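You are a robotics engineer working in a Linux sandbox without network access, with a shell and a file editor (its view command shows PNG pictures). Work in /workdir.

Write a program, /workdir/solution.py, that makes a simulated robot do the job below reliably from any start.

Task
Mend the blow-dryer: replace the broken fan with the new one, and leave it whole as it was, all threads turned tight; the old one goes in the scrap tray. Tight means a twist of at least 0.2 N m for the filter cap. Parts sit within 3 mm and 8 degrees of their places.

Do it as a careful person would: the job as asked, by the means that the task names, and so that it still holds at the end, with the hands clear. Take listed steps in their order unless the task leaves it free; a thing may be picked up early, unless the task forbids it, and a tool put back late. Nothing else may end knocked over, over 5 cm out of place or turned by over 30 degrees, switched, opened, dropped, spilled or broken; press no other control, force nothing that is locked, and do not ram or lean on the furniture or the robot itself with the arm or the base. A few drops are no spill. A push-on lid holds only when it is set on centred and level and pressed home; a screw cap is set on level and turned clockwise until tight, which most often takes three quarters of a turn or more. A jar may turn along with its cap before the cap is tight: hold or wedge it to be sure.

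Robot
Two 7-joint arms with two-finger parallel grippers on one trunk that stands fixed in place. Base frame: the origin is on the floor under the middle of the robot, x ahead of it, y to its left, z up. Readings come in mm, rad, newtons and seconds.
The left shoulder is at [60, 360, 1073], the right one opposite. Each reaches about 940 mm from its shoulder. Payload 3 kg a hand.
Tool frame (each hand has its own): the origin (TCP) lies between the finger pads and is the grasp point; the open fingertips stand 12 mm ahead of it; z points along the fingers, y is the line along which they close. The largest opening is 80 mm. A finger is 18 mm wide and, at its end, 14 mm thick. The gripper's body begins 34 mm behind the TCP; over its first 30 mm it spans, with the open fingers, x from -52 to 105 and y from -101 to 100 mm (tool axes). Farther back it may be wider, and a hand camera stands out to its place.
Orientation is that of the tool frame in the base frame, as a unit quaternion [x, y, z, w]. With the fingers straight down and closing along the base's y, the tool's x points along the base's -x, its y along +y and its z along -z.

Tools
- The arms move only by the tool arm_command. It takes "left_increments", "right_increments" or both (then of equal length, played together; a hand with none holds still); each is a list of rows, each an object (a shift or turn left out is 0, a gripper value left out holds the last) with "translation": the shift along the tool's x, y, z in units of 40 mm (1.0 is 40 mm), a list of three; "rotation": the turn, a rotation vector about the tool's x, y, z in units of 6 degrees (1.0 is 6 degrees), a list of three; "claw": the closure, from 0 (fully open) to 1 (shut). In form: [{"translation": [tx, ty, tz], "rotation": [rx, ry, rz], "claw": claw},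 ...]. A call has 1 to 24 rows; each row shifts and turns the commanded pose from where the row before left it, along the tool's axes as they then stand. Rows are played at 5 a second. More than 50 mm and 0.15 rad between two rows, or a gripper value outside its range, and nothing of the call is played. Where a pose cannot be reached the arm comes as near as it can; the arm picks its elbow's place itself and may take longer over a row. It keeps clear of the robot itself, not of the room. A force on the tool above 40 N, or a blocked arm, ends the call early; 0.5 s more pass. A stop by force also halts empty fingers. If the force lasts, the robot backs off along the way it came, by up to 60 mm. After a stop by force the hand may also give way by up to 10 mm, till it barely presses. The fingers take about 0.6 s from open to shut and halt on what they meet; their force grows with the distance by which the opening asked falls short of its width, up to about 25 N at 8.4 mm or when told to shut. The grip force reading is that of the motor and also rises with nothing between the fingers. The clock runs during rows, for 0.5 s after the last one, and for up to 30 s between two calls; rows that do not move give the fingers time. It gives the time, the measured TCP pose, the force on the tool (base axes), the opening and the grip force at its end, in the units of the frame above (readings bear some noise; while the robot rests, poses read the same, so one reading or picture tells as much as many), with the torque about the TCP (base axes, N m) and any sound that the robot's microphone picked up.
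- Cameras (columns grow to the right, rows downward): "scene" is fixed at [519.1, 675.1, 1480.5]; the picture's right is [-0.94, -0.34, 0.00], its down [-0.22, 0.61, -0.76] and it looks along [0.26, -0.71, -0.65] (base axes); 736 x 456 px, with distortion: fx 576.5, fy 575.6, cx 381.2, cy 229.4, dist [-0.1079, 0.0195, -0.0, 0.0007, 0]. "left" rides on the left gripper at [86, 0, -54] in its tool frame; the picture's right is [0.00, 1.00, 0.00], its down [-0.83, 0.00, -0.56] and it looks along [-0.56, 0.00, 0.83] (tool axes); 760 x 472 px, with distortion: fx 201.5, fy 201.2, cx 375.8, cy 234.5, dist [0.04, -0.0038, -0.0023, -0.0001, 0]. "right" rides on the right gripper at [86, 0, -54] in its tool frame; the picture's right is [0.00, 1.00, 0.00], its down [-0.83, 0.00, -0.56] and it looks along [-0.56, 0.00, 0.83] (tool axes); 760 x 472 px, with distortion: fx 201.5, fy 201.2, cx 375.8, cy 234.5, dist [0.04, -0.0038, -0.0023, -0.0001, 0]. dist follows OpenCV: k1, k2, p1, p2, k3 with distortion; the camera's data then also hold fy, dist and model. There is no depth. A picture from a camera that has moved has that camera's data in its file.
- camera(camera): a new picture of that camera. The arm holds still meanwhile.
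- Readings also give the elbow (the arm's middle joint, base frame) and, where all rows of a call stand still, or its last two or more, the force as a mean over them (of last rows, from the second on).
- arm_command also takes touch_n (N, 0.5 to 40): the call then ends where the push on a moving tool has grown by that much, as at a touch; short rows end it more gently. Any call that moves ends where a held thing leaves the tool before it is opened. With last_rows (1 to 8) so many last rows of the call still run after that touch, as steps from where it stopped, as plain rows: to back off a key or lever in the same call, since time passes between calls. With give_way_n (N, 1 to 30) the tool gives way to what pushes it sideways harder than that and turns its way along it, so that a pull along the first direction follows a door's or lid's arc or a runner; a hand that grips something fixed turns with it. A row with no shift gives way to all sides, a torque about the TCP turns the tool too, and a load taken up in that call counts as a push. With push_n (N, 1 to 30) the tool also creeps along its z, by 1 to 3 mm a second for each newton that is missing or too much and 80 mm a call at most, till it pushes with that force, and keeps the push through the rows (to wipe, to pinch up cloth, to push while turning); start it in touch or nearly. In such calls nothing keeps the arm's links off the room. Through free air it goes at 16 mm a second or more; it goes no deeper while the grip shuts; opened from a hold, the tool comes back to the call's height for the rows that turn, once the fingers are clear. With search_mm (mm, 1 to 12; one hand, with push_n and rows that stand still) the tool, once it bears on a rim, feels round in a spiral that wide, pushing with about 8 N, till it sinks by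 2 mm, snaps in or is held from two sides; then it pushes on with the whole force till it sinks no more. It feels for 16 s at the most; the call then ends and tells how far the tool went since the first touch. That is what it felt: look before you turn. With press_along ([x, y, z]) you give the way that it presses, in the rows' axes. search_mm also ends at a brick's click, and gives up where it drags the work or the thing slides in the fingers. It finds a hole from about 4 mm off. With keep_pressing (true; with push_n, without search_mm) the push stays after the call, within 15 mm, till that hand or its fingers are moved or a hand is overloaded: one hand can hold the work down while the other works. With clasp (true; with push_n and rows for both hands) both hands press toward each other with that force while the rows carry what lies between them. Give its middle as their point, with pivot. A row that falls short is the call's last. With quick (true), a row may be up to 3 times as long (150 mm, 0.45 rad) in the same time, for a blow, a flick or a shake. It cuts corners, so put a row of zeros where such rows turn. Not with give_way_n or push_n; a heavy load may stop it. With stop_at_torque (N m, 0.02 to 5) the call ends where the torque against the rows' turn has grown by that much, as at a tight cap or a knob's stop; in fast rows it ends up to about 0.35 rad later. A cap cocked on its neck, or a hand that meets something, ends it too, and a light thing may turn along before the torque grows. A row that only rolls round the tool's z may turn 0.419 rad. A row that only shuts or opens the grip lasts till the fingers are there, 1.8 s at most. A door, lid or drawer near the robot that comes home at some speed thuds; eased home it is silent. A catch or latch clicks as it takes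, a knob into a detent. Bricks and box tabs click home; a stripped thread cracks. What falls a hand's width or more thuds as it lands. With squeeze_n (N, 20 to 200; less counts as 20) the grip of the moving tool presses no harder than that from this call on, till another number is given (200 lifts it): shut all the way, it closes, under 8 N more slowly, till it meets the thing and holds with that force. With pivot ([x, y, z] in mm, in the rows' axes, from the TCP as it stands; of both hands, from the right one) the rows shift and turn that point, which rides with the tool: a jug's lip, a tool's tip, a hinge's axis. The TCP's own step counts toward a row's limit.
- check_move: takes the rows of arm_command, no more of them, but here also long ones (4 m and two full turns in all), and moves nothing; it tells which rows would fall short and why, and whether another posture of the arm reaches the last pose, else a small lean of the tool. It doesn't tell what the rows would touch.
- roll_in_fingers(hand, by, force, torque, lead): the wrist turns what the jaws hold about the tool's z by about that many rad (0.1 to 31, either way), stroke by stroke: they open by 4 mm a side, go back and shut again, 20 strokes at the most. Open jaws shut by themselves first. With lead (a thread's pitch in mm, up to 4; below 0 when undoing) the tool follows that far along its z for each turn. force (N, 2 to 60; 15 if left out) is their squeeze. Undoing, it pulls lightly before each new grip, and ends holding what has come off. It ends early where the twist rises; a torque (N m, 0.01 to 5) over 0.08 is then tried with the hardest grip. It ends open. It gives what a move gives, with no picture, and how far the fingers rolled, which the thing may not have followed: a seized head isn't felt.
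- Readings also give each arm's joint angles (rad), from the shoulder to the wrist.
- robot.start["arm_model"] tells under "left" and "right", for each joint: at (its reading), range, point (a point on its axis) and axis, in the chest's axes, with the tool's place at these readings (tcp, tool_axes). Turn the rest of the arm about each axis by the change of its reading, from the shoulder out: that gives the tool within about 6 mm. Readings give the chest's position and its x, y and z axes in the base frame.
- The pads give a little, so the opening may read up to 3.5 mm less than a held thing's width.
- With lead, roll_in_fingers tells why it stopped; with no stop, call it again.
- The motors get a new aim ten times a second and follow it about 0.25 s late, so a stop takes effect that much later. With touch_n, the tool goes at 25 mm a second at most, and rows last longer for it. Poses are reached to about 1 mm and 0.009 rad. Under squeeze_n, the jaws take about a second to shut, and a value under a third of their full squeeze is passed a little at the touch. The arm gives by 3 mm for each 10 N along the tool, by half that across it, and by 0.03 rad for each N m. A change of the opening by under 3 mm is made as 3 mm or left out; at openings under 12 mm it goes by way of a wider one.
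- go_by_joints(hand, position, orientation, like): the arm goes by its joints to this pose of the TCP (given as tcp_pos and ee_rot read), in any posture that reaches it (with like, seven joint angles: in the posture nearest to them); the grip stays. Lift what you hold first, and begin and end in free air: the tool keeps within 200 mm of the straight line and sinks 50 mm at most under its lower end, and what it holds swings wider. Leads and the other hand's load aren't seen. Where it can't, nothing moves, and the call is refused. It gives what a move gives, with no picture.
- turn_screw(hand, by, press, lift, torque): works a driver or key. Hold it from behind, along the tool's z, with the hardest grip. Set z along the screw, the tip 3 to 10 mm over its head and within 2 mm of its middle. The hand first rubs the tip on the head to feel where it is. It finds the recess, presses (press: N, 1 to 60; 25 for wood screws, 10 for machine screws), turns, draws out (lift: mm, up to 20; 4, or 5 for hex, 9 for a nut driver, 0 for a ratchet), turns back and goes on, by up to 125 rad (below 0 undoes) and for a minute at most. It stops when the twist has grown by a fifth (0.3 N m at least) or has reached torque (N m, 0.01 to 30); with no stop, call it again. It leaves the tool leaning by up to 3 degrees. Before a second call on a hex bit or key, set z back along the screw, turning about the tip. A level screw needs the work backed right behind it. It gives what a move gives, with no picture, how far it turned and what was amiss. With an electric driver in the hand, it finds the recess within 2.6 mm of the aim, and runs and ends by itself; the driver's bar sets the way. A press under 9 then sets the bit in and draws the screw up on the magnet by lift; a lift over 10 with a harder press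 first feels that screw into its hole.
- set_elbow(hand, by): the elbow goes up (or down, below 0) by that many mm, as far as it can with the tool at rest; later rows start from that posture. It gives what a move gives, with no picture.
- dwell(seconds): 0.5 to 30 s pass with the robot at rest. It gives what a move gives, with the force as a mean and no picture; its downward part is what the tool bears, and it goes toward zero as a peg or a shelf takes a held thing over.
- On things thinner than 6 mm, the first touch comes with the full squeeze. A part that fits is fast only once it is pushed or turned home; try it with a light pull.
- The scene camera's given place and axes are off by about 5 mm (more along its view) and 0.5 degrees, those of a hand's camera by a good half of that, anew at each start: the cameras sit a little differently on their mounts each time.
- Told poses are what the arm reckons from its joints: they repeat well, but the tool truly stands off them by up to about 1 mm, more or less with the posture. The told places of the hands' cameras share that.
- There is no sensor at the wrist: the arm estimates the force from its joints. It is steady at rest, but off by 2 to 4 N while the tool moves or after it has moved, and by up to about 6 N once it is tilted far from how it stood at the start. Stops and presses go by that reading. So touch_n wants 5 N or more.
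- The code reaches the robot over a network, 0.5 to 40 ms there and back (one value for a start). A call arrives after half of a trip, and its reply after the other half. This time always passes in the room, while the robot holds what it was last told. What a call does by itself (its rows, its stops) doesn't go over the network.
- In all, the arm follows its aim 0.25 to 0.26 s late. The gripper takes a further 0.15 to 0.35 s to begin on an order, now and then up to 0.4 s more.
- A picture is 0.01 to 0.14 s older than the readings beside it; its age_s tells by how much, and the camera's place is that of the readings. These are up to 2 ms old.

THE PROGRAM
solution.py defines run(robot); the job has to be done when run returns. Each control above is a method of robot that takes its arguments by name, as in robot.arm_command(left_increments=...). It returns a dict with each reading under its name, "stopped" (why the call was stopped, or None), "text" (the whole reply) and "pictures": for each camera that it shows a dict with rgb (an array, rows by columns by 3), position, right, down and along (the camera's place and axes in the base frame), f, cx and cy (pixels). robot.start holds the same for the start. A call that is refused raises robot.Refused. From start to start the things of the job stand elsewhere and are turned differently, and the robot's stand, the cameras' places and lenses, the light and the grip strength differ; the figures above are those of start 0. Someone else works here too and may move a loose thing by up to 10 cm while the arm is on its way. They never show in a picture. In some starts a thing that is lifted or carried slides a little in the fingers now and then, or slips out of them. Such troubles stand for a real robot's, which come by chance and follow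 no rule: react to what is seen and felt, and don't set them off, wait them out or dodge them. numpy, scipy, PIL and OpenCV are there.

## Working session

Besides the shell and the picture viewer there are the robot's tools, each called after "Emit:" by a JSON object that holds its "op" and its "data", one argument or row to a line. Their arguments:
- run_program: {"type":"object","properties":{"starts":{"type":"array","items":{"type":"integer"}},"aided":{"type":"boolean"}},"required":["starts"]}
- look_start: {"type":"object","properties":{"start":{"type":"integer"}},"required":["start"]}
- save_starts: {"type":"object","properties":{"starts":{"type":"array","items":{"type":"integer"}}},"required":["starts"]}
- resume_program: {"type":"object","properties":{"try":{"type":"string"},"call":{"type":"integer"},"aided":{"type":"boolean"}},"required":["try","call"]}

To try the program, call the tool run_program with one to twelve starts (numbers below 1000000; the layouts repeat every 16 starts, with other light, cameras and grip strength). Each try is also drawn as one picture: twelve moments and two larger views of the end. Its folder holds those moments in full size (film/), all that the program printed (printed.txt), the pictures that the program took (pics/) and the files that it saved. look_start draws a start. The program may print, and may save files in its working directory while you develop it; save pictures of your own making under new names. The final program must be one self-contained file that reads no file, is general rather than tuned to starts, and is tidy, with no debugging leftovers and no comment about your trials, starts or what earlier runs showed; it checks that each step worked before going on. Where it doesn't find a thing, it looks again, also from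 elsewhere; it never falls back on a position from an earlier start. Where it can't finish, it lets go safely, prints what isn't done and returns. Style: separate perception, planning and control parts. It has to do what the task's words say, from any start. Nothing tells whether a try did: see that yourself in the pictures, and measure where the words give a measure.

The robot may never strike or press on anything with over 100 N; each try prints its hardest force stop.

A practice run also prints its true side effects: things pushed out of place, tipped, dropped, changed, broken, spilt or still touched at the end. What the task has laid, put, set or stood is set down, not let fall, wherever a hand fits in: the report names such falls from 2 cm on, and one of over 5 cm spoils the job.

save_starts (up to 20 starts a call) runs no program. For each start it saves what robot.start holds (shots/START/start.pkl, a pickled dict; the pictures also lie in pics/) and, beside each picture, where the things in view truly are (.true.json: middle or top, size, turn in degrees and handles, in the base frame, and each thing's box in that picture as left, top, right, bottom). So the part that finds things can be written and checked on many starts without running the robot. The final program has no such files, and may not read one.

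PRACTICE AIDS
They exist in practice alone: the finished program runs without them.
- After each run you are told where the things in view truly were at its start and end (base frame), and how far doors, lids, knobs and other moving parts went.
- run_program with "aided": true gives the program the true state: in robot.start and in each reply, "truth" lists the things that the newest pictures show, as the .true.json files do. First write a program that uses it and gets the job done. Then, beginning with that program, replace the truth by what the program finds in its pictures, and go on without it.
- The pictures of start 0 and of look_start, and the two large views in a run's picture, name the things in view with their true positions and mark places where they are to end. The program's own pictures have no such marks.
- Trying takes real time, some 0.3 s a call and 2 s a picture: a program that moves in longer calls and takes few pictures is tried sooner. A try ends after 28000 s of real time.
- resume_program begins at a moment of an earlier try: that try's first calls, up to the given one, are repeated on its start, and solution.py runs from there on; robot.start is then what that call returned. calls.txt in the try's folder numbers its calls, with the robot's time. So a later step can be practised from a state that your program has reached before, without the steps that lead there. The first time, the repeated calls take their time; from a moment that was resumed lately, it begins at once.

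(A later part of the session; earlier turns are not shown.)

```bash
cd /workdir; cat src/e_job.py
```

```text
ATTEMPTS = 8
LOOK_ROUNDS = 3
TIGHT_TORQUE = 0.5
# How far above its seat a part is still clear of the dryer, and below what height it counts as gone in.
ENTRY = {NEW_FAN: (18.0, 8.0), BASKET: (34.0, 4.5), CAP: (48.0, 9.0)}


class Job:
    """The steps of the repair. Each checks its own result and is tried again after a trouble."""

    def __init__(self, robot):
        self.link = Link(robot)
        self.hands = {side: Hand(self.link, side) for side in SHOULDER}
        self.scene = None
        self.worker = None

    def run(self):
        steps = [("find the dryer, the tray and the new fan", self.survey, None),
                 ("take off the filter cap", self.set_aside, CAP),
                 ("take out the lint basket", self.set_aside, BASKET),
                 ("put the broken fan in the scrap tray", self.scrap, OLD_FAN),
                 ("press the new fan on", self.put_on, NEW_FAN),
                 ("put the lint basket back", self.put_on, BASKET),
                 ("screw the filter cap tight", self.put_on, CAP)]
        undone = [words for words, *_ in steps]
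        for words, step, part in steps:
            try:
                self.persist(step, part) if part else step()
                undone.remove(words)
            except Trouble as trouble:
                print(f"Could not {words}, because {trouble}.")
                if not (isinstance(trouble, Missing) and part == OLD_FAN):
                    break
        self.withdraw()
        print(f"Not done: {'; '.join(undone)}." if undone else "The blow-dryer is mended.")

    def persist(self, step, part):
        trouble = None
        for _ in range(ATTEMPTS):
            try:
                if trouble:
                    print(f"Trying again, because {trouble}.")
                    self.recover(part, trouble)
                return step(part)
            except Missing:
                raise
            except Trouble as newest:
                trouble = newest
        raise trouble

    def recover(self, part, trouble):
        """Get back to empty hands, with the part on the dryer or upright in a known place."""
        scene = self.scene
        for hand in self.hands.values():
            self.unload(hand)
            hand.move(*hand.path_over(hand.pose, self.height))
        if isinstance(trouble, Lost):
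            scene.fitted = [other for other in scene.fitted if other != part]
            if np.linalg.norm((trouble.point - scene.axis)[:2]) < 45 and self.look_at_dryer(part) is not None:
                scene.fitted.append(part)
        scene.lying.pop(part, None)
        if part not in scene.fitted:
            self.search(part)

    def withdraw(self):
        for action, hand in itertools.product((self.unload, self.rest), self.hands.values()):
            try:
                action(hand)
            except Trouble as trouble:
                print(f"The {hand.side} hand could not be cleared, because {trouble}.")

    # Moving about

    @property
    def height(self):
        """The height at which a hand passes over everything, even with a part that has slid down in its fingers."""
        return self.scene.bench + 230 if self.scene else 1050.0

    def rest(self, hand):
        home = Pose(np.array([480.0, 380.0 * OUTWARD[hand.side], 1050.0]))
        if np.linalg.norm(hand.point - home.point) > 20:
            hand.move(*hand.path_over(home, self.height))

    def use(self, side):
        """One hand, with the other out of its way."""
        for hand in self.hands.values():
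            if hand.side != side:
                self.rest(hand)
        return self.hands[side]

    def travel(self, hand, pose):
        hand.move(*hand.path_over(pose, self.height), pose)

    def first_reachable(self, hand, poses, purpose):
        for pose in poses[:15]:
            if hand.can_follow(*hand.path_over(pose, self.height), pose):
                return pose
        raise Trouble(f"the {hand.side} hand has no clear way to {purpose}")

    # Looking

    def survey(self):
        views, axis = [], None
        for x, y in ((600, 200), (560, 130), (620, 330)):
            for hand in self.hands.values():
                hand.move(Pose(np.array([x, y * OUTWARD[hand.side], 1070.0])))
            views += [hand.look() for hand in self.hands.values()]
            axis = find_dryer(views)
            if axis is not None:
                break
        else:
            raise Trouble("the dryer was not found")
        scene = self.scene = Scene(axis, 0.0)
        self.worker = self.hands[sides_by_reach(scene.seat(CAP) + 60 * UP)[0]]
        for round_number in range(LOOK_ROUNDS):
            views += self.tour(round_number)
            scene.axis = fit_shape(views, CAP_EDGES, scene.seat(CAP), (5, 5, 5))[0] - CAP.seat * UP
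            scene.axis = self.inspect(CAP) - CAP.seat * UP
            missing = describe_bench(views, scene)
            if not missing:
                return
        raise Trouble(f"{missing} was not found")

    def tour(self, round_number):
        """Pictures of the whole bench from above; the working hand takes the last of them."""
        views = []
        for hand in sorted(self.hands.values(), key=lambda hand: hand is self.worker):
            self.use(hand.side)
            for pose in tour_poses(self.scene, hand.side, round_number):
                self.travel(hand, pose)
                views.append(hand.look())
        return views

    def look_at_dryer(self, part):
        """The foot of a part on the dryer, or with no part the motor's top; None if it is not seen there."""
        hand, scene = self.use(self.worker.side), self.scene
        top = scene.axis + (part.seat + part.height if part else SHAFT_TIP - 10) * UP
        for round_number in range(LOOK_ROUNDS):
            views = []
            for pose in inspection_poses(hand.side, top, round_number):
                if np.linalg.norm((hand.point - pose.point)[:2]) < 40:
                    hand.move(pose)
                else:
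                    self.travel(hand, pose)
                hand.open()
                views.append(hand.look())
            found = find_seated(views, scene, part) if part else find_motor(views, scene)
            if found is not None:
                return found
        return None

    def inspect(self, part):
        found = self.look_at_dryer(part)
        if found is None:
            raise Trouble(f"the {part.name if part else 'bare motor'} was not seen on the dryer")
        return found

    def search(self, part):
        """Look over the whole bench for a part, and stand it up if it has fallen over."""
        scene = self.scene
        for round_number in range(LOOK_ROUNDS):
            views = self.tour(round_number)
            self.tray_has_stayed(views)
            found = (find_cup if part in CUPS else find_standing)(views, scene, part, scene.axis, 330)
            if found is not None:
                scene.lying[part] = self.stand_up(part, found.middle) if part in CUPS else found
                return
        raise Missing(f"the {part.name} was not found on the bench")

    def look_round(self, part, spot):
        """How a cap or basket lies near a spot, from pictures taken all round it."""
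        hand, views = self.use(sides_by_reach(spot)[0]), []
        for pose in circling_poses(self.scene, hand.side, spot):
            self.travel(hand, pose)
            hand.open()
            views.append(hand.look())
        lie = find_cup(views, self.scene, part, spot, 100)
        if lie is None:
            raise Lost(f"the {part.name} is not where it was", spot)
        return lie

    def has_stayed(self, hand, part, within):
        """Look for a part on the bench, note where it is, and tell whether that is where it was."""
        before = self.scene.lying[part]
        foot = find_standing([hand.look()], self.scene, part, before, 130)
        if foot is None:
            raise Lost(f"the {part.name} is not where it was", before)
        self.scene.lying[part] = foot
        return np.linalg.norm(foot - before) < within

    def tray_has_stayed(self, views):
        """Note where the tray is if the views show it, and tell whether that is where it was."""
        before, found = self.scene.tray, find_tray(views, self.scene)
        if found:
            self.scene.tray, self.scene.tray_yaw = found
        return bool(found) and np.linalg.norm(self.scene.tray - before) < 8

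    # Taking and setting down

    def take_off(self, part):
        """Lift a part off the dryer. Returns the hand that holds it."""
        foot = self.inspect(part)
        hand = self.pull_off(part, foot) if part in (OLD_FAN, NEW_FAN) else self.lift_off(part, foot)
        self.scene.fitted.remove(part)
        return hand

    def lift_off(self, part, foot):
        hand = self.worker
        hand.take(part, Pose(foot + grip_height(part) * UP))
        if part == CAP and foot[2] < self.scene.seat(CAP)[2] + THREAD_LENGTH - 1:
            if not hand.screw(-1, 0.8, "come off"):
                hand.open()
                raise Trouble("the filter cap did not come off its thread")
            hand.holding = part
        hand.move(within_reach(hand.side, hand.pose.lifted_to(self.height), -3.0), step=10.0)
        return hand

    def pull_off(self, part, foot):
        """One hand holds the dryer down by its handle while the other pulls the fan off its shaft."""
        sides = sorted(SHOULDER, key=lambda side: -OUTWARD[side] * heading(self.scene.handle)[1])
        holder, puller = self.use(sides[0]), self.hands[sides[1]]
        hold = self.first_reachable(holder, holds_on_handle(self.scene, holder.side), "the handle")
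        holder.move(*holder.path_over(hold, self.height))
        holder.open(0.0)
        holder.move(hold.shifted(15 * UP))
        try:
            if not holder.lower(hold.shifted(-10 * UP), step=3.0) or holder.point[2] > hold.point[2] + 6:
                raise Trouble("the handle was not felt in its place")
            holder.shift(-5 * UP, step=2.0)
            pull = self.first_reachable(puller, pulls(self.scene, puller.side, foot, hold), f"the {part.name}")
            puller.open(approach_opening(part))
            self.travel(puller, pull.shifted(28 * UP))
            puller.take(part, pull)
            puller.shift(32 * UP, step=3.0)
            if not self.link.heard("pop") and puller.lift_force < -7:
                puller.lower(pull, force=8.0)
                puller.open(approach_opening(part))
                raise Trouble(f"the {part.name} did not come off its shaft")
            puller.move(within_reach(puller.side, puller.pose.shifted(15 * UP), 2.0))
        finally:
            holder.move(hold.shifted(30 * UP - 20 * hold.axes[:, 2]))
            self.rest(holder)
        return puller

    def fetch(self, part, sides):
        """Take a part off the bench, following it if it has been moved. Returns the hand, still at the bench."""
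        scene = self.scene
        for _ in range(ATTEMPTS):
            hand, pose = self.plan_grasp(part, grasps(scene, sides, part))
            planned_at = scene.lying[part]
            hand.move(*hand.path_over(pose, self.height))
            if not self.has_stayed(hand, part, 8):
                continue
            hand.open(approach_opening(part))
            hand.move(pose.shifted(45 * UP))
            if self.has_stayed(hand, part, 4):
                hand.take(part, pose.shifted(scene.lying[part] - planned_at))
                return hand
        raise Trouble(f"the {part.name} did not stay in one place")

    def plan_grasp(self, part, ways):
        for side, poses in ways:
            for pose in poses[:8]:
                hand = self.use(side)
                if hand.can_follow(*hand.path_over(pose, self.height), pose):
                    return hand, pose
        raise Trouble(f"there is no room to take the {part.name}")

    def set_down(self, hand, pose, opening):
        """Carry the held part to a pose, lower it until it bears, and let go of it."""
        part = hand.holding
        if np.linalg.norm((hand.point - pose.point)[:2]) > 10 or hand.point[2] < pose.point[2] + 32:
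            hand.move(*hand.path_over(pose, self.height))
        hand.move(pose.shifted(32 * UP))
        hand.touch_down(pose)
        self.scene.lying[part] = at_height(pose.point, self.scene.bench)
        self.scene.turned[part] += pose.yaw - hand.grip.yaw
        hand.let_go(opening, 60)

    def unload(self, hand):
        """Stand what a hand holds on the mat."""
        part = hand.holding
        if part:
            places = parking_places(self.scene, hand.side, part, hand.grip.lean)
            self.set_down(hand, self.first_reachable(hand, places, "a bare spot"), approach_opening(part))

    def stand_up(self, part, spot):
        """Tip a cap or basket on its foot, by a quarter turn at a time. Returns where it stands."""
        scene = self.scene
        for _ in range(ATTEMPTS):
            lie = self.look_round(part, spot)
            if not lie.tilt:
                return lie.foot(part)
            scene.lying[part] = at_height(lie.middle, scene.bench)
            hand, grip = self.plan_grasp(part, tipping_grasps(scene, part, lie))
            hand.move(*hand.path_over(grip, self.height))
            hand.take(part, grip, leeway=4.0)
            places = tipping_places(scene, hand.side, part, lie, grip)
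            self.set_down(hand, self.first_reachable(hand, places, "a bare spot"), part.grip_width + 10)
            spot = scene.lying.pop(part)
        raise Trouble(f"the {part.name} could not be stood up")

    # The steps

    def set_aside(self, part):
        if part in self.scene.fitted:
            hand = self.take_off(part)
            self.unload(hand)
            self.has_stayed(hand, part, 8)

    def scrap(self, part):
        scene = self.scene
        if part in scene.lying and scene.in_tray(scene.lying[part]):
            return
        hand = self.take_off(part) if part in scene.fitted else self.fetch(part, sides_by_reach(scene.tray + 200 * UP))
        scene.lying.pop(part, None)
        for _ in range(3):
            pose = self.first_reachable(self.use(hand.side), tray_places(scene, hand.side, hand.grip.lean), "the tray")
            hand.move(*hand.path_over(pose, self.height - 30))
            if self.tray_has_stayed([hand.look()]):
                hand.move(pose.shifted(85 * UP))
                if self.tray_has_stayed([hand.look()]):
                    break
        else:
            raise Trouble("the scrap tray did not stay in one place")
        self.set_down(hand, pose, part.grip_width + 10)
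        hand.move(pose.shifted(90 * UP))
        self.tray_has_stayed([hand.look()])
        self.has_stayed(hand, part, 8)
        if not scene.in_tray(scene.lying[part]):
            raise Trouble(f"the {part.name} is beside the tray")

    def put_on(self, part):
        scene = self.scene
        self.set_aside(part)
        if scene.target is None:
            scene.target = self.inspect(scene.fitted[-1] if scene.fitted else None)
        hand = self.fetch(part, sorted(SHOULDER, key=lambda side: side != self.worker.side))
        gripped = (scene.lying.pop(part) - hand.point) @ hand.axes * (1, 0, 1)
        hand.move(hand.pose.shifted(40 * UP), step=15.0)
        poses = fittings(scene, hand.side, part, hand.grip) if hand is self.worker else []
        if not poses:
            raise Trouble(f"the {part.name} has to be gripped anew")
        self.insert(part, poses[0], gripped)
        scene.fitted.append(part)
        scene.turned[part] += poses[0].yaw - hand.grip.yaw
        scene.target = None
        fast = self.press_home() if part == NEW_FAN else part == BASKET or hand.screw(1, TIGHT_TORQUE, "torque asked")
        hand.let_go(approach_opening(part), part.height + 10)
        if not fast:
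            raise Trouble(f"the {part.name} did not get fast")
        foot = self.inspect(part)
        if np.linalg.norm(foot - scene.seat(part)) > 3.5:
            raise Trouble(f"the {part.name} does not sit in its place")
        scene.target = foot

    def insert(self, part, pose, gripped):
        """Lower the held part into its seat, trying round about if it comes to rest on a rim."""
        hand, (clear, gone_in) = self.worker, ENTRY[part]
        hand.move(*hand.path_over(pose, pose.point[2] + clear + 27))
        carried = find_held(hand.look(), part, gripped)
        if carried is None or np.linalg.norm(carried - gripped) > 3.0:
            raise Trouble(f"the {part.name} has slid in the fingers")
        foot = at_height(self.scene.target, self.scene.seat(part)[2])
        pose = Pose(foot - pose.axes @ (carried + gripped) / 2, pose.yaw, pose.lean)
        for offset in peck_offsets():
            hand.settle(pose.shifted(offset + clear * UP))
            hand.lower(pose.shifted(offset - 8 * UP), step=3.0, force=5.0)
            if hand.point[2] < pose.point[2] + gone_in:
                return
            hand.move(hand.pose.lifted_to(pose.point[2] + clear), step=6.0)
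        self.scene.target = None
        raise Trouble(f"the {part.name} did not go in")

    def press_home(self):
        """Push the held fan down its shaft. Returns whether it snapped on."""
        hand, snapped = self.worker, self.link.heard("snap")
        for _ in range(16):
            if snapped or hand.lift_force > 32:
                break
            hand.shift(-2 * UP)
            snapped = self.link.heard("snap")
        hand.shift(max(hand.lift_force, 0.0) / 2.2 * UP)
        return snapped


def run(robot):
    Job(robot).run()
```

```bash
cd /workdir; cat src/b1_view.py src/b2_survey.py
```

```text
# ---------------------------------------------------------------------------------------------
# Perception
# ---------------------------------------------------------------------------------------------

@dataclass(frozen=True)
class Mount:
    """A hand camera's place and axes in the tool frame, and the gains that take out its colour cast."""
    place: np.ndarray
    axes: np.ndarray
    gains: np.ndarray


class View:
    """A hand camera's picture, with the pose and opening of the hand that took it."""

    def __init__(self, picture, tcp, tool, gap, mount=None):
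        told_axes = Rotation.from_matrix([picture["right"], picture["down"], picture["along"]]).as_matrix()
        self.mount = mount or Mount((np.array(picture["position"]) - tcp) @ tool, told_axes @ tool, np.ones(3))
        self.rgb = np.ascontiguousarray(picture["rgb"] * self.mount.gains, np.float32)
        self.tcp, self.tool, self.gap = tcp, tool, gap
        self.focal = np.array([picture["f"], picture.get("fy", picture["f"])])
        self.centre = np.array([picture["cx"], picture["cy"]])
        self.dist = np.array(picture.get("dist", np.zeros(5)), float)

    @property
    def origin(self):
        return self.tcp + self.tool @ self.mount.place

    @cached_property
    def tones(self):
        """Lightness, blue against yellow, and red against green."""
        mix = np.array([[1 / 3, 1 / 3, 1 / 3], [-0.5, -0.5, 1], [1, -1, 0]], np.float32)
        return cv2.GaussianBlur(self.rgb, (0, 0), 0.7) @ mix.T

    @cached_property
    def colours(self):
        """Lightness against the whole picture's, and the logarithms of blue over red and green over both."""
        smooth = cv2.GaussianBlur(self.rgb, (0, 0), 1.0)
        red, green, blue = np.moveaxis(np.log(smooth + 4), -1, 0)
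        return np.dstack([smooth.mean(-1) / self.brightness, blue - red, green - (red + blue) / 2])

    @cached_property
    def brightness(self):
        return float(np.median(self.rgb[::8, ::8]))

    def project(self, points):
        local = (points - self.origin) @ (self.tool @ self.mount.axes.T)
        depth = np.maximum(local[..., 2], 1e-3)
        x, y = np.clip(local[..., 0] / depth, -3, 3), np.clip(local[..., 1] / depth, -3, 3)
        k1, k2, p1, p2, k3 = self.dist
        r2 = np.minimum(x * x + y * y, 6.0)
        gain = 1 + r2 * (k1 + r2 * (k2 + r2 * k3))
        bent = [x * gain + 2 * p1 * x * y + p2 * (r2 + 2 * x * x), y * gain + 2 * p2 * x * y + p1 * (r2 + 2 * y * y)]
        return np.stack(bent, -1) * self.focal + self.centre

    def scale_at(self, point):
        """Pixels to the millimetre."""
        return self.focal[0] / np.linalg.norm(point - self.origin)

    def colours_at(self, points):
        return np.moveaxis(sample(self.colours, self.project(points)), -1, 0)

    def sees(self, points, balls=()):
        """Which points lie in the picture and are hidden neither by this hand nor by a (centre, radius) ball."""
        pixels = self.project(points)
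        height, width = self.rgb.shape[:2]
        seen = ((pixels > 1) & (pixels < (width - 2, height - 2))).all(-1)
        lens, local = self.mount.place, (points - self.tcp) @ self.tool
        ray = local - lens
        for x in (10.0, 0.0, -10.0):
            share = (x - lens[0]) / np.minimum(ray[..., 0], -1e-6)
            side, z = np.abs(lens[1] + share * ray[..., 1]) - self.gap / 2, lens[2] + share * ray[..., 2]
            finger = (z < 13.5) & (side > -1.5 + np.clip(-12 - z, 0, 8)) & (side < 16 + np.clip(-4 - z, 0, 14))
            seen &= (share > 1) | ~(finger | (z < -26))
        length = np.linalg.norm(ray, axis=-1)
        for centre, radius in balls:
            to_ball = (centre - self.origin) @ self.tool
            along = ray @ to_ball / length
            seen &= (along > length) | (to_ball @ to_ball - along ** 2 > radius ** 2)
        return seen


def sample(image, pixels):
    flat = pixels.reshape(-1, 2).astype(np.float32)
    padded = np.pad(flat, ((0, -len(flat) % 1024), (0, 0))).reshape(-1, 1024, 2)
    values = cv2.remap(image, padded, None, cv2.INTER_LINEAR, borderMode=cv2.BORDER_REPLICATE)
    return values.reshape(-1, *image.shape[2:])[:len(flat)].reshape(pixels.shape[:-1] + image.shape[2:])


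LIGHTER, DARKER, DIFFERENT = (1, 0, 0), (-1, 0, 0), (0, 0, 0)
DULLER, LESS_BLUE, LESS_RED = (-0.5, -2, 0), (0, -5, 0), (0, 0, -1)


@dataclass
class Outline:
    """Edge points, their tangents and outward directions, and how the tones change going outward."""
    points: np.ndarray
    tangents: np.ndarray
    outward: np.ndarray
    change: np.ndarray

    @staticmethod
    def join(pieces):
        return Outline(*[np.concatenate([getattr(piece, name) for piece in pieces])
                         for name in ("points", "tangents", "outward", "change")])

    @staticmethod
    def line(start, end, outward, change, count=16):
        points = np.linspace(start, end, count)
        return Outline(points, np.tile(unit(points[-1] - points[0]), (count, 1)), np.tile(outward, (count, 1)),
                       np.tile(change, (count, 1)))

    @staticmethod
    def arc(radius, z, first, last, change, spacing=1.3):
        angles = np.linspace(first, last, int(np.radians(last - first) * radius / spacing) + 2)
        return Outline(radius * heading(angles) + z * UP, heading(angles + 90), heading(angles),
                       np.tile(change, (len(angles), 1)))

    def placed(self, origin, axes=np.eye(3)):
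        return Outline(origin + self.points @ axes.T, self.tangents @ axes.T, self.outward @ axes.T, self.change)

    def where(self, keep):
        return Outline(self.points[keep], self.tangents[keep], self.outward[keep], self.change[keep])


def edge_strength(view, outline, points, reach):
    """For each set of points (a shifted copy of the outline's), how well each lies on an edge, from -1 to 1."""
    here = view.project(outline.points)
    normals = unit((view.project(outline.points + 0.1 * outline.tangents) - here)[:, ::-1] * (1, -1))
    normals *= np.sign(((view.project(outline.points + 0.1 * outline.outward) - here) * normals).sum(1))[:, None]
    pixels = view.project(points)
    step = sample(view.tones, pixels + reach * normals) - sample(view.tones, pixels - reach * normals)
    step = ndimage.uniform_filter1d(step, 5, axis=-2)
    step = np.where(outline.change.any(1), (step * outline.change).sum(-1), np.linalg.norm(step, axis=-1))
    return step / (np.abs(step) + 0.25 * view.brightness)


def climb(score, start, span, finest=0.05):
    """Coarse-to-fine grid search for the parameters with the highest score; score(trials, coarseness)."""
    best, span = np.array(start, float), np.array(span, float)
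    ticks = np.linspace(-1, 1, 13)
    while True:
        trials = best + lattice(*[ticks * s if s else [0.0] for s in span])
        spacing = span * (ticks[1] - ticks[0])
        values = score(trials, spacing.max())
        best = trials[np.argmax(values)]
        if spacing.max() <= finest:
            return best, float(values.max())
        span, ticks = spacing * 1.2, np.linspace(-1, 1, 5)


PAD_SHIFT = np.array([0.5, 0.0, -2.0])


def pad_outline(gap):
    """The dark finger pads as the hand's own camera sees them, in the tool frame."""
    pieces = []
    for side in (1.0, -1.0):
        inner, root, outer = side * (gap / 2 + np.array([1.5, 8.1, 8.93]))
        pieces += [Outline.line((9, inner, 11), (9, root, 11), (0, 0, 1), LIGHTER, 12),
                   Outline.line((9, outer, 9.5), (9, outer, -1), (0, side, 0), LIGHTER),
                   Outline.line((6, root, -3.23), (-7, root, -3.23), (0, side, 0), LIGHTER),
                   Outline.line((-9, inner, -3.23), (-9, root - side, -3.23), (-1, 0, 0), LIGHTER, 12)]
    return Outline.join(pieces).placed(PAD_SHIFT)


def calibrated_mount(view):
    """Where the camera truly sits, from where it sees the hand's open pads, and its cast, from the white body."""
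    outline = pad_outline(view.gap).placed(view.tcp, view.tool)

    def score(shifts, coarseness):
        points = outline.points - (shifts @ view.tool.T)[:, None]
        return edge_strength(view, outline, points, max(0.8, 1.2 * coarseness)).mean(1)

    shift, quality = climb(score, np.zeros(3), (10, 10, 10))
    third = view.rgb.shape[1] // 3
    white = np.median(view.rgb[-40:-8, third:-third], axis=(0, 1))
    return Mount(view.mount.place + shift, view.mount.axes, white.mean() / white) if quality > 0.25 else None


# Edges of things round their z axis: kind, radius, height or heights over the foot, and the change going outward.
CAP_EDGES = [("top", 28.8, 49.8, LIGHTER), ("sides", 28.9, (6, 44), LIGHTER), ("bottom", 29.0, 0.0, LIGHTER)]
BASKET_CONTOUR = [("top", 22.3, 38.0, LESS_BLUE), ("sides", 22.6, (4, 34), LESS_BLUE), ("bottom", 23.0, 0.0, LESS_BLUE)]
BASKET_ON_MAT = [("far", 22.3, 38.0, DULLER), ("near", 22.0, 37.5, DULLER)]
BASKET_TOP = [("far", 22.3, 38.0, DIFFERENT), ("far", 20.0, 37.7, LIGHTER), ("near", 22.4, 36.3, DARKER),
              ("near", 19.5, 36.5, LIGHTER), ("sides", 22.3, (10, 32), DIFFERENT)]
BASKET_SEATED = BASKET_TOP + [("near", 23.2, 7.5, DARKER)]
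BASKET_HELD = BASKET_TOP + [("near", 23.0, -0.3, LIGHTER)]
FAN_EDGES = [("far", 6.9, 22.5, DARKER), ("near", 7.1, 22.5, DARKER), ("near", 20.0, 0.5, DARKER)]
OLD_FAN_ON_MAT = FAN_EDGES[:2] + [("near", 19.0, 1.0, DIFFERENT)]
FAN_HELD = [("near", 20.0, 0.25, DARKER), ("near", 18.6, 1.3, LIGHTER), ("sides", 6.6, (12, 21), DARKER)]
MOTOR_EDGES = [("far", 11.2, 0.0, DARKER), ("near", 11.1, 0.0, DARKER),
               ("far", 2.5, 13.9, DARKER), ("near", 2.5, 13.9, DARKER)]
TRAY_EDGES = [("square", 49.0, (1.0, 25.0), LESS_RED)]


def shape_outline(shape, eye, sparse=1.0):
    """The edges of a shape as seen from a point, both in the shape's own frame."""
    toward, distance = np.degrees(np.arctan2(eye[1], eye[0])), np.hypot(eye[0], eye[1])
    pieces = []
    for kind, radius, z, change in shape:
        half = np.degrees(np.arccos(min(radius / max(distance, 1e-6), 0.9)))
        spacing = sparse * radius ** 0.5 / 4
        if kind in ("top", "bottom"):
            kind = "far" if (eye[2] > z) == (kind == "top") else "near"
        if kind == "near":
            pieces.append(Outline.arc(radius, z, toward - half, toward + half, change, spacing))
        elif kind == "far":
            pieces.append(Outline.arc(radius, z, toward + half, toward + 360 - half, change, spacing))
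        elif kind == "square":
            for out in heading(np.arange(0, 360, 90)):
                middle = radius * out + z[0 if eye @ out > radius else 1] * UP
                along = 0.8 * radius * np.cross(UP, out)
                pieces.append(Outline.line(middle - along, middle + along, out, change, 30))
        elif distance > 1.3 * radius:
            for out in heading(toward + np.array([half, -half])):
                pieces.append(Outline.line(radius * out + z[0] * UP, radius * out + z[1] * UP, out, change, int(20 / sparse)))
    return Outline.join(pieces)


def visible_outline(view, shape, foot, axes=np.eye(3)):
    outline = shape_outline(shape, (view.origin - foot) @ axes).placed(foot, axes)
    return outline.where(view.sees(outline.points))


def fit_shape(views, shape, foot, span, axes=np.eye(3)):
    """The place of a shape near a guess, and how well its edges match there."""
    for span in (np.array(span, float), np.minimum(span, 0.8)):
        pairs = [(view, visible_outline(view, shape, foot, axes)) for view in views]
        pairs = [(view, outline) for view, outline in pairs if len(outline.points) > 15]
        if not pairs:
            return foot, 0.0

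        def score(shifts, coarseness):
            return np.mean([edge_strength(view, outline, outline.points + shifts[:, None],
                                          max(0.8, 0.6 * coarseness * view.scale_at(foot))).mean(1)
                            for view, outline in pairs], axis=0)

        shift, quality = climb(score, np.zeros(3), span)
        foot = foot + shift
    return foot, quality



def ramp(values, low, high):
    return np.clip((values - low) / (high - low), 0, 1)


def blueness(light, blue, green):
    return ramp(blue, 0.35, 0.6) * ramp(light, 0.9, 0.7)


def darkness(light, blue, green):
    return ramp(light, 0.55, 0.35) * ramp(np.abs(blue), 0.5, 0.3)


def redness(light, blue, green):
    return ramp(-blue, 0.2, 0.35) * ramp(-green, 0.07, 0.14)


def yellowness(light, blue, green):
    return ramp(-blue, 0.3, 0.7) * ramp(green, 0.08, 0.25)


def vividness(light, blue, green):
    return ramp(np.hypot(blue / 2, 2 * green), 0.3, 0.45)


def average_seen(views, points, measure, balls=(), least=1):
    """The mean of a colour measure over the views that see each point; nan where too few do."""
    seen = np.array([view.sees(points, balls) for view in views])
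    values = np.array([measure(*view.colours_at(points)) for view in views])
    return np.where(seen.sum(0) >= least, (values * seen).sum(0) / np.maximum(seen.sum(0), 1), np.nan)


def find_dryer(views):
    """The foot of the axis of a blue barrel under a dark cap, or None."""
    def match(view, feet):
        toward = np.degrees(np.arctan2(*(view.origin - feet)[:, 1::-1].T))
        facing = 30 * heading(toward[:, None] + (-38, 0, 38))
        barrel = feet[:, None] + np.hstack([facing + z * UP for z in (92, 110)])
        cap = feet[:, None] + np.hstack([facing + z * UP for z in (126, 144, 162)] + [170 * UP - facing / 2])
        seen = view.sees(feet + 100 * UP)
        return seen * blueness(*view.colours_at(barrel)).mean(1) * darkness(*view.colours_at(cap)).mean(1)

    feet = lattice(np.arange(400, 950, 7.0), np.arange(-500, 501, 7.0), np.arange(660, 821, 10.0))
    facing_sides = [feet + 30 * unit((view.origin - feet) * (1, 1, 0)) + 100 * UP for view in views]
    feet = feet[sum(blueness(*view.colours_at(side)) > 0.5 for view, side in zip(views, facing_sides)) >= 2]
    if not len(feet):
        return None
    scores = np.sort([match(view, feet) for view in views], axis=0)[-2:].prod(0)
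    if scores.max() < 0.25:
        return None
    foot, quality = fit_shape(views, CAP_EDGES, feet[np.argmax(scores)] + CAP.seat * UP, (12, 12, 12))
    return foot - CAP.seat * UP if quality > 0.2 else None


def find_handle(views, axis):
    """The heading of the dark handle with its yellow label, or None."""
    headings = np.arange(0, 360, 0.5)
    body = dryer_balls(Scene(axis, 0.0))[:BODY_BALLS]

    def along(distances, measure):
        points = axis + HANDLE_TOP * UP + heading(headings)[:, None] * np.array(distances)[:, None]
        return np.nan_to_num(average_seen(views, points, measure, body)).mean(1)

    score = along(np.arange(64, 92, 3), yellowness) * along((44, 50, 106, 114, 122), darkness)
    score = ndimage.gaussian_filter1d(score, 4, mode="wrap")
    return float(headings[np.argmax(score)]) if score.max() > 0.15 else None


BODY_BALLS = 7


def dryer_balls(scene):
    """Balls that cover the dryer, for telling what it hides: first the body, then the handle and its fork."""
    along = heading(scene.handle)
    return ([(scene.axis + z * UP, 37.0) for z in np.linspace(5, scene.dryer_height - 22, BODY_BALLS)]
            + [(scene.axis + u * along + 90 * UP, 21.0) for u in range(45, 126, 16)]
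            + [(scene.axis + 91 * along + z * UP, 27.0) for z in (10, 35, 60, 80)])


class Floor:
    """A square grid on the bench round the dryer."""

    def __init__(self, axis, spacing=2.0):
        self.spacing = spacing
        xs, ys = np.arange(-280, 201, spacing), np.arange(-380, 381, spacing)
        self.points = axis + lattice(xs, ys, [0.0]).reshape(len(xs), len(ys), 3)


def find_tray(views, scene):
    """The middle of the red square tray's foot and its yaw, or None."""
    floor = Floor(scene.axis)
    red = average_seen(views, floor.points + 0.7 * TRAY_RIM * UP, redness, dryer_balls(scene))
    evidence = np.nan_to_num(2 * red - 1).astype(np.float32)
    offsets = lattice(np.arange(-45, 46), np.arange(-45, 46), [0]) * floor.spacing
    best = (0.5, None, None)
    for yaw in range(-45, 45, 2):
        out = np.abs(offsets @ turn("z", yaw)).max(1).reshape(91, 91) - TRAY_HALF
        inside, around = out < 0, (out > 0) & (out < 14)
        kernel = (inside / inside.sum() - around / around.sum()).astype(np.float32) / 2
        match = cv2.filter2D(evidence, -1, kernel, borderType=cv2.BORDER_CONSTANT)
        if match.max() > best[0]:
            best = (match.max(), floor.points.reshape(-1, 3)[np.argmax(match)], float(yaw))
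    _, foot, yaw = best
    return None if foot is None else (fit_shape(views, TRAY_EDGES, foot, (9, 9, 0), turn("z", yaw))[0], yaw)


def find_mat(views, scene):
    """The corners of the grey mat that the dryer stands on, and the spots of it that are bare."""
    floor = Floor(scene.axis)
    balls = dryer_balls(scene)

    def greyness(light, blue, green):
        return ramp(blue, 0.08, 0.03) * ramp(blue, -0.33, -0.24) * ramp(np.abs(green), 0.1, 0.06) * (light > 0.4)

    def roughness(light, blue, green):
        light = np.log(light + 0.05)
        return np.abs(cv2.GaussianBlur(light, (0, 0), 0.8) - cv2.GaussianBlur(light, (0, 0), 3.0))

    grey = np.nan_to_num(average_seen(views, floor.points, greyness, balls)) > 0.6
    grey = ndimage.binary_opening(grey & (scene.backdrop.distance(floor.points) > 4), np.ones((5, 5)))
    labels, _ = ndimage.label(grey)
    close = labels[grey & (np.linalg.norm(floor.points - scene.axis, axis=-1) < 110)]
    if not close.size:
        return None
    mat = labels == np.bincount(close).argmax()
    corners = cv2.boxPoints(cv2.minAreaRect(floor.points[mat][:, :2].astype(np.float32)))
    bare = mat & (np.nan_to_num(average_seen(views, floor.points, roughness, balls), nan=1) < 0.04)
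    room = ndimage.distance_transform_edt(ndimage.binary_closing(bare)) * floor.spacing
    return corners, floor.points[::5, ::5][room[::5, ::5] > CAP.radius + 6]


def find_backdrop(views, scene):
    """The leaning sheet behind the dryer: the plane on which the views agree best, or None."""
    balls = dryer_balls(scene)
    ys, zs = np.arange(-170, 191, 4.0), np.arange(8, 130, 3.0)
    y, z = np.meshgrid(ys, zs, indexing="ij")

    def sheet(foot, slope, skew):
        return scene.axis + np.stack([foot + slope * z + skew * y, y, z], -1)

    def agreement(foot, slope, skew, blur):
        points = sheet(foot, slope, skew)
        details, seen = [], np.array([view.sees(points, balls) for view in views])
        for view in views:
            light = np.log(view.colours_at(points)[0] + 0.2)
            details.append(cv2.GaussianBlur(light, (0, 0), blur) - cv2.GaussianBlur(light, (0, 0), 4 * blur))
        details = np.clip(details, -0.2, 0.2) * seen
        own = (details ** 2).sum(0)
        return (details.sum(0) ** 2 - own).sum() / max((own * (seen.sum(0) - 1)).sum(), 1e-6)

    start = max(lattice(np.arange(70, 260, 9.0), (0.3, 0.5, 0.7, 0.9), (0.0,)), key=lambda p: agreement(*p, 1.5))
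    best = optimize.minimize(lambda p: -agreement(*p, 0.7), start, method="Nelder-Mead", options={
        "initial_simplex": start + np.diag([0, 5, 0.1, 0.02])[:, 1:], "xatol": 0.05, "fatol": 0.002, "maxfev": 150})
    foot, slope, skew = best.x
    return Plane(scene.axis + (foot, 0, 0), unit(np.array([-1, skew, slope]))) if -best.fun > 0.25 else None


def find_clutter(views, scene):
    """Points on the columns beside the mat that look coloured from every view, and a layer for low things."""
    ground = Floor(scene.axis, 6.0).points
    off_mat = (scene.inside_mat(ground) < -4) & (scene.backdrop.distance(ground) > 0)
    levels = np.arange(0, 170, 6.0)
    columns = ground[:, :, None] + levels[:, None] * UP
    solid = np.nan_to_num(average_seen(views, columns, vividness, dryer_balls(scene), 3))
    filled = np.cumsum(solid, axis=-1) / np.arange(1, len(levels) + 1)
    tops = (levels * ((solid > 0.85) & (filled > 0.7))).max(-1) * off_mat
    tops = np.maximum(tops, ndimage.maximum_filter(tops, 3) - 6)
    standing = (levels <= tops[..., None]) & (levels > LOW_CLUTTER) & off_mat[..., None]
    beside = (ground[..., 1] < scene.mat[:, 1].min()) | (ground[..., 1] > scene.mat[:, 1].max())
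    return columns[standing], ground[off_mat & beside] + LOW_CLUTTER * UP
```

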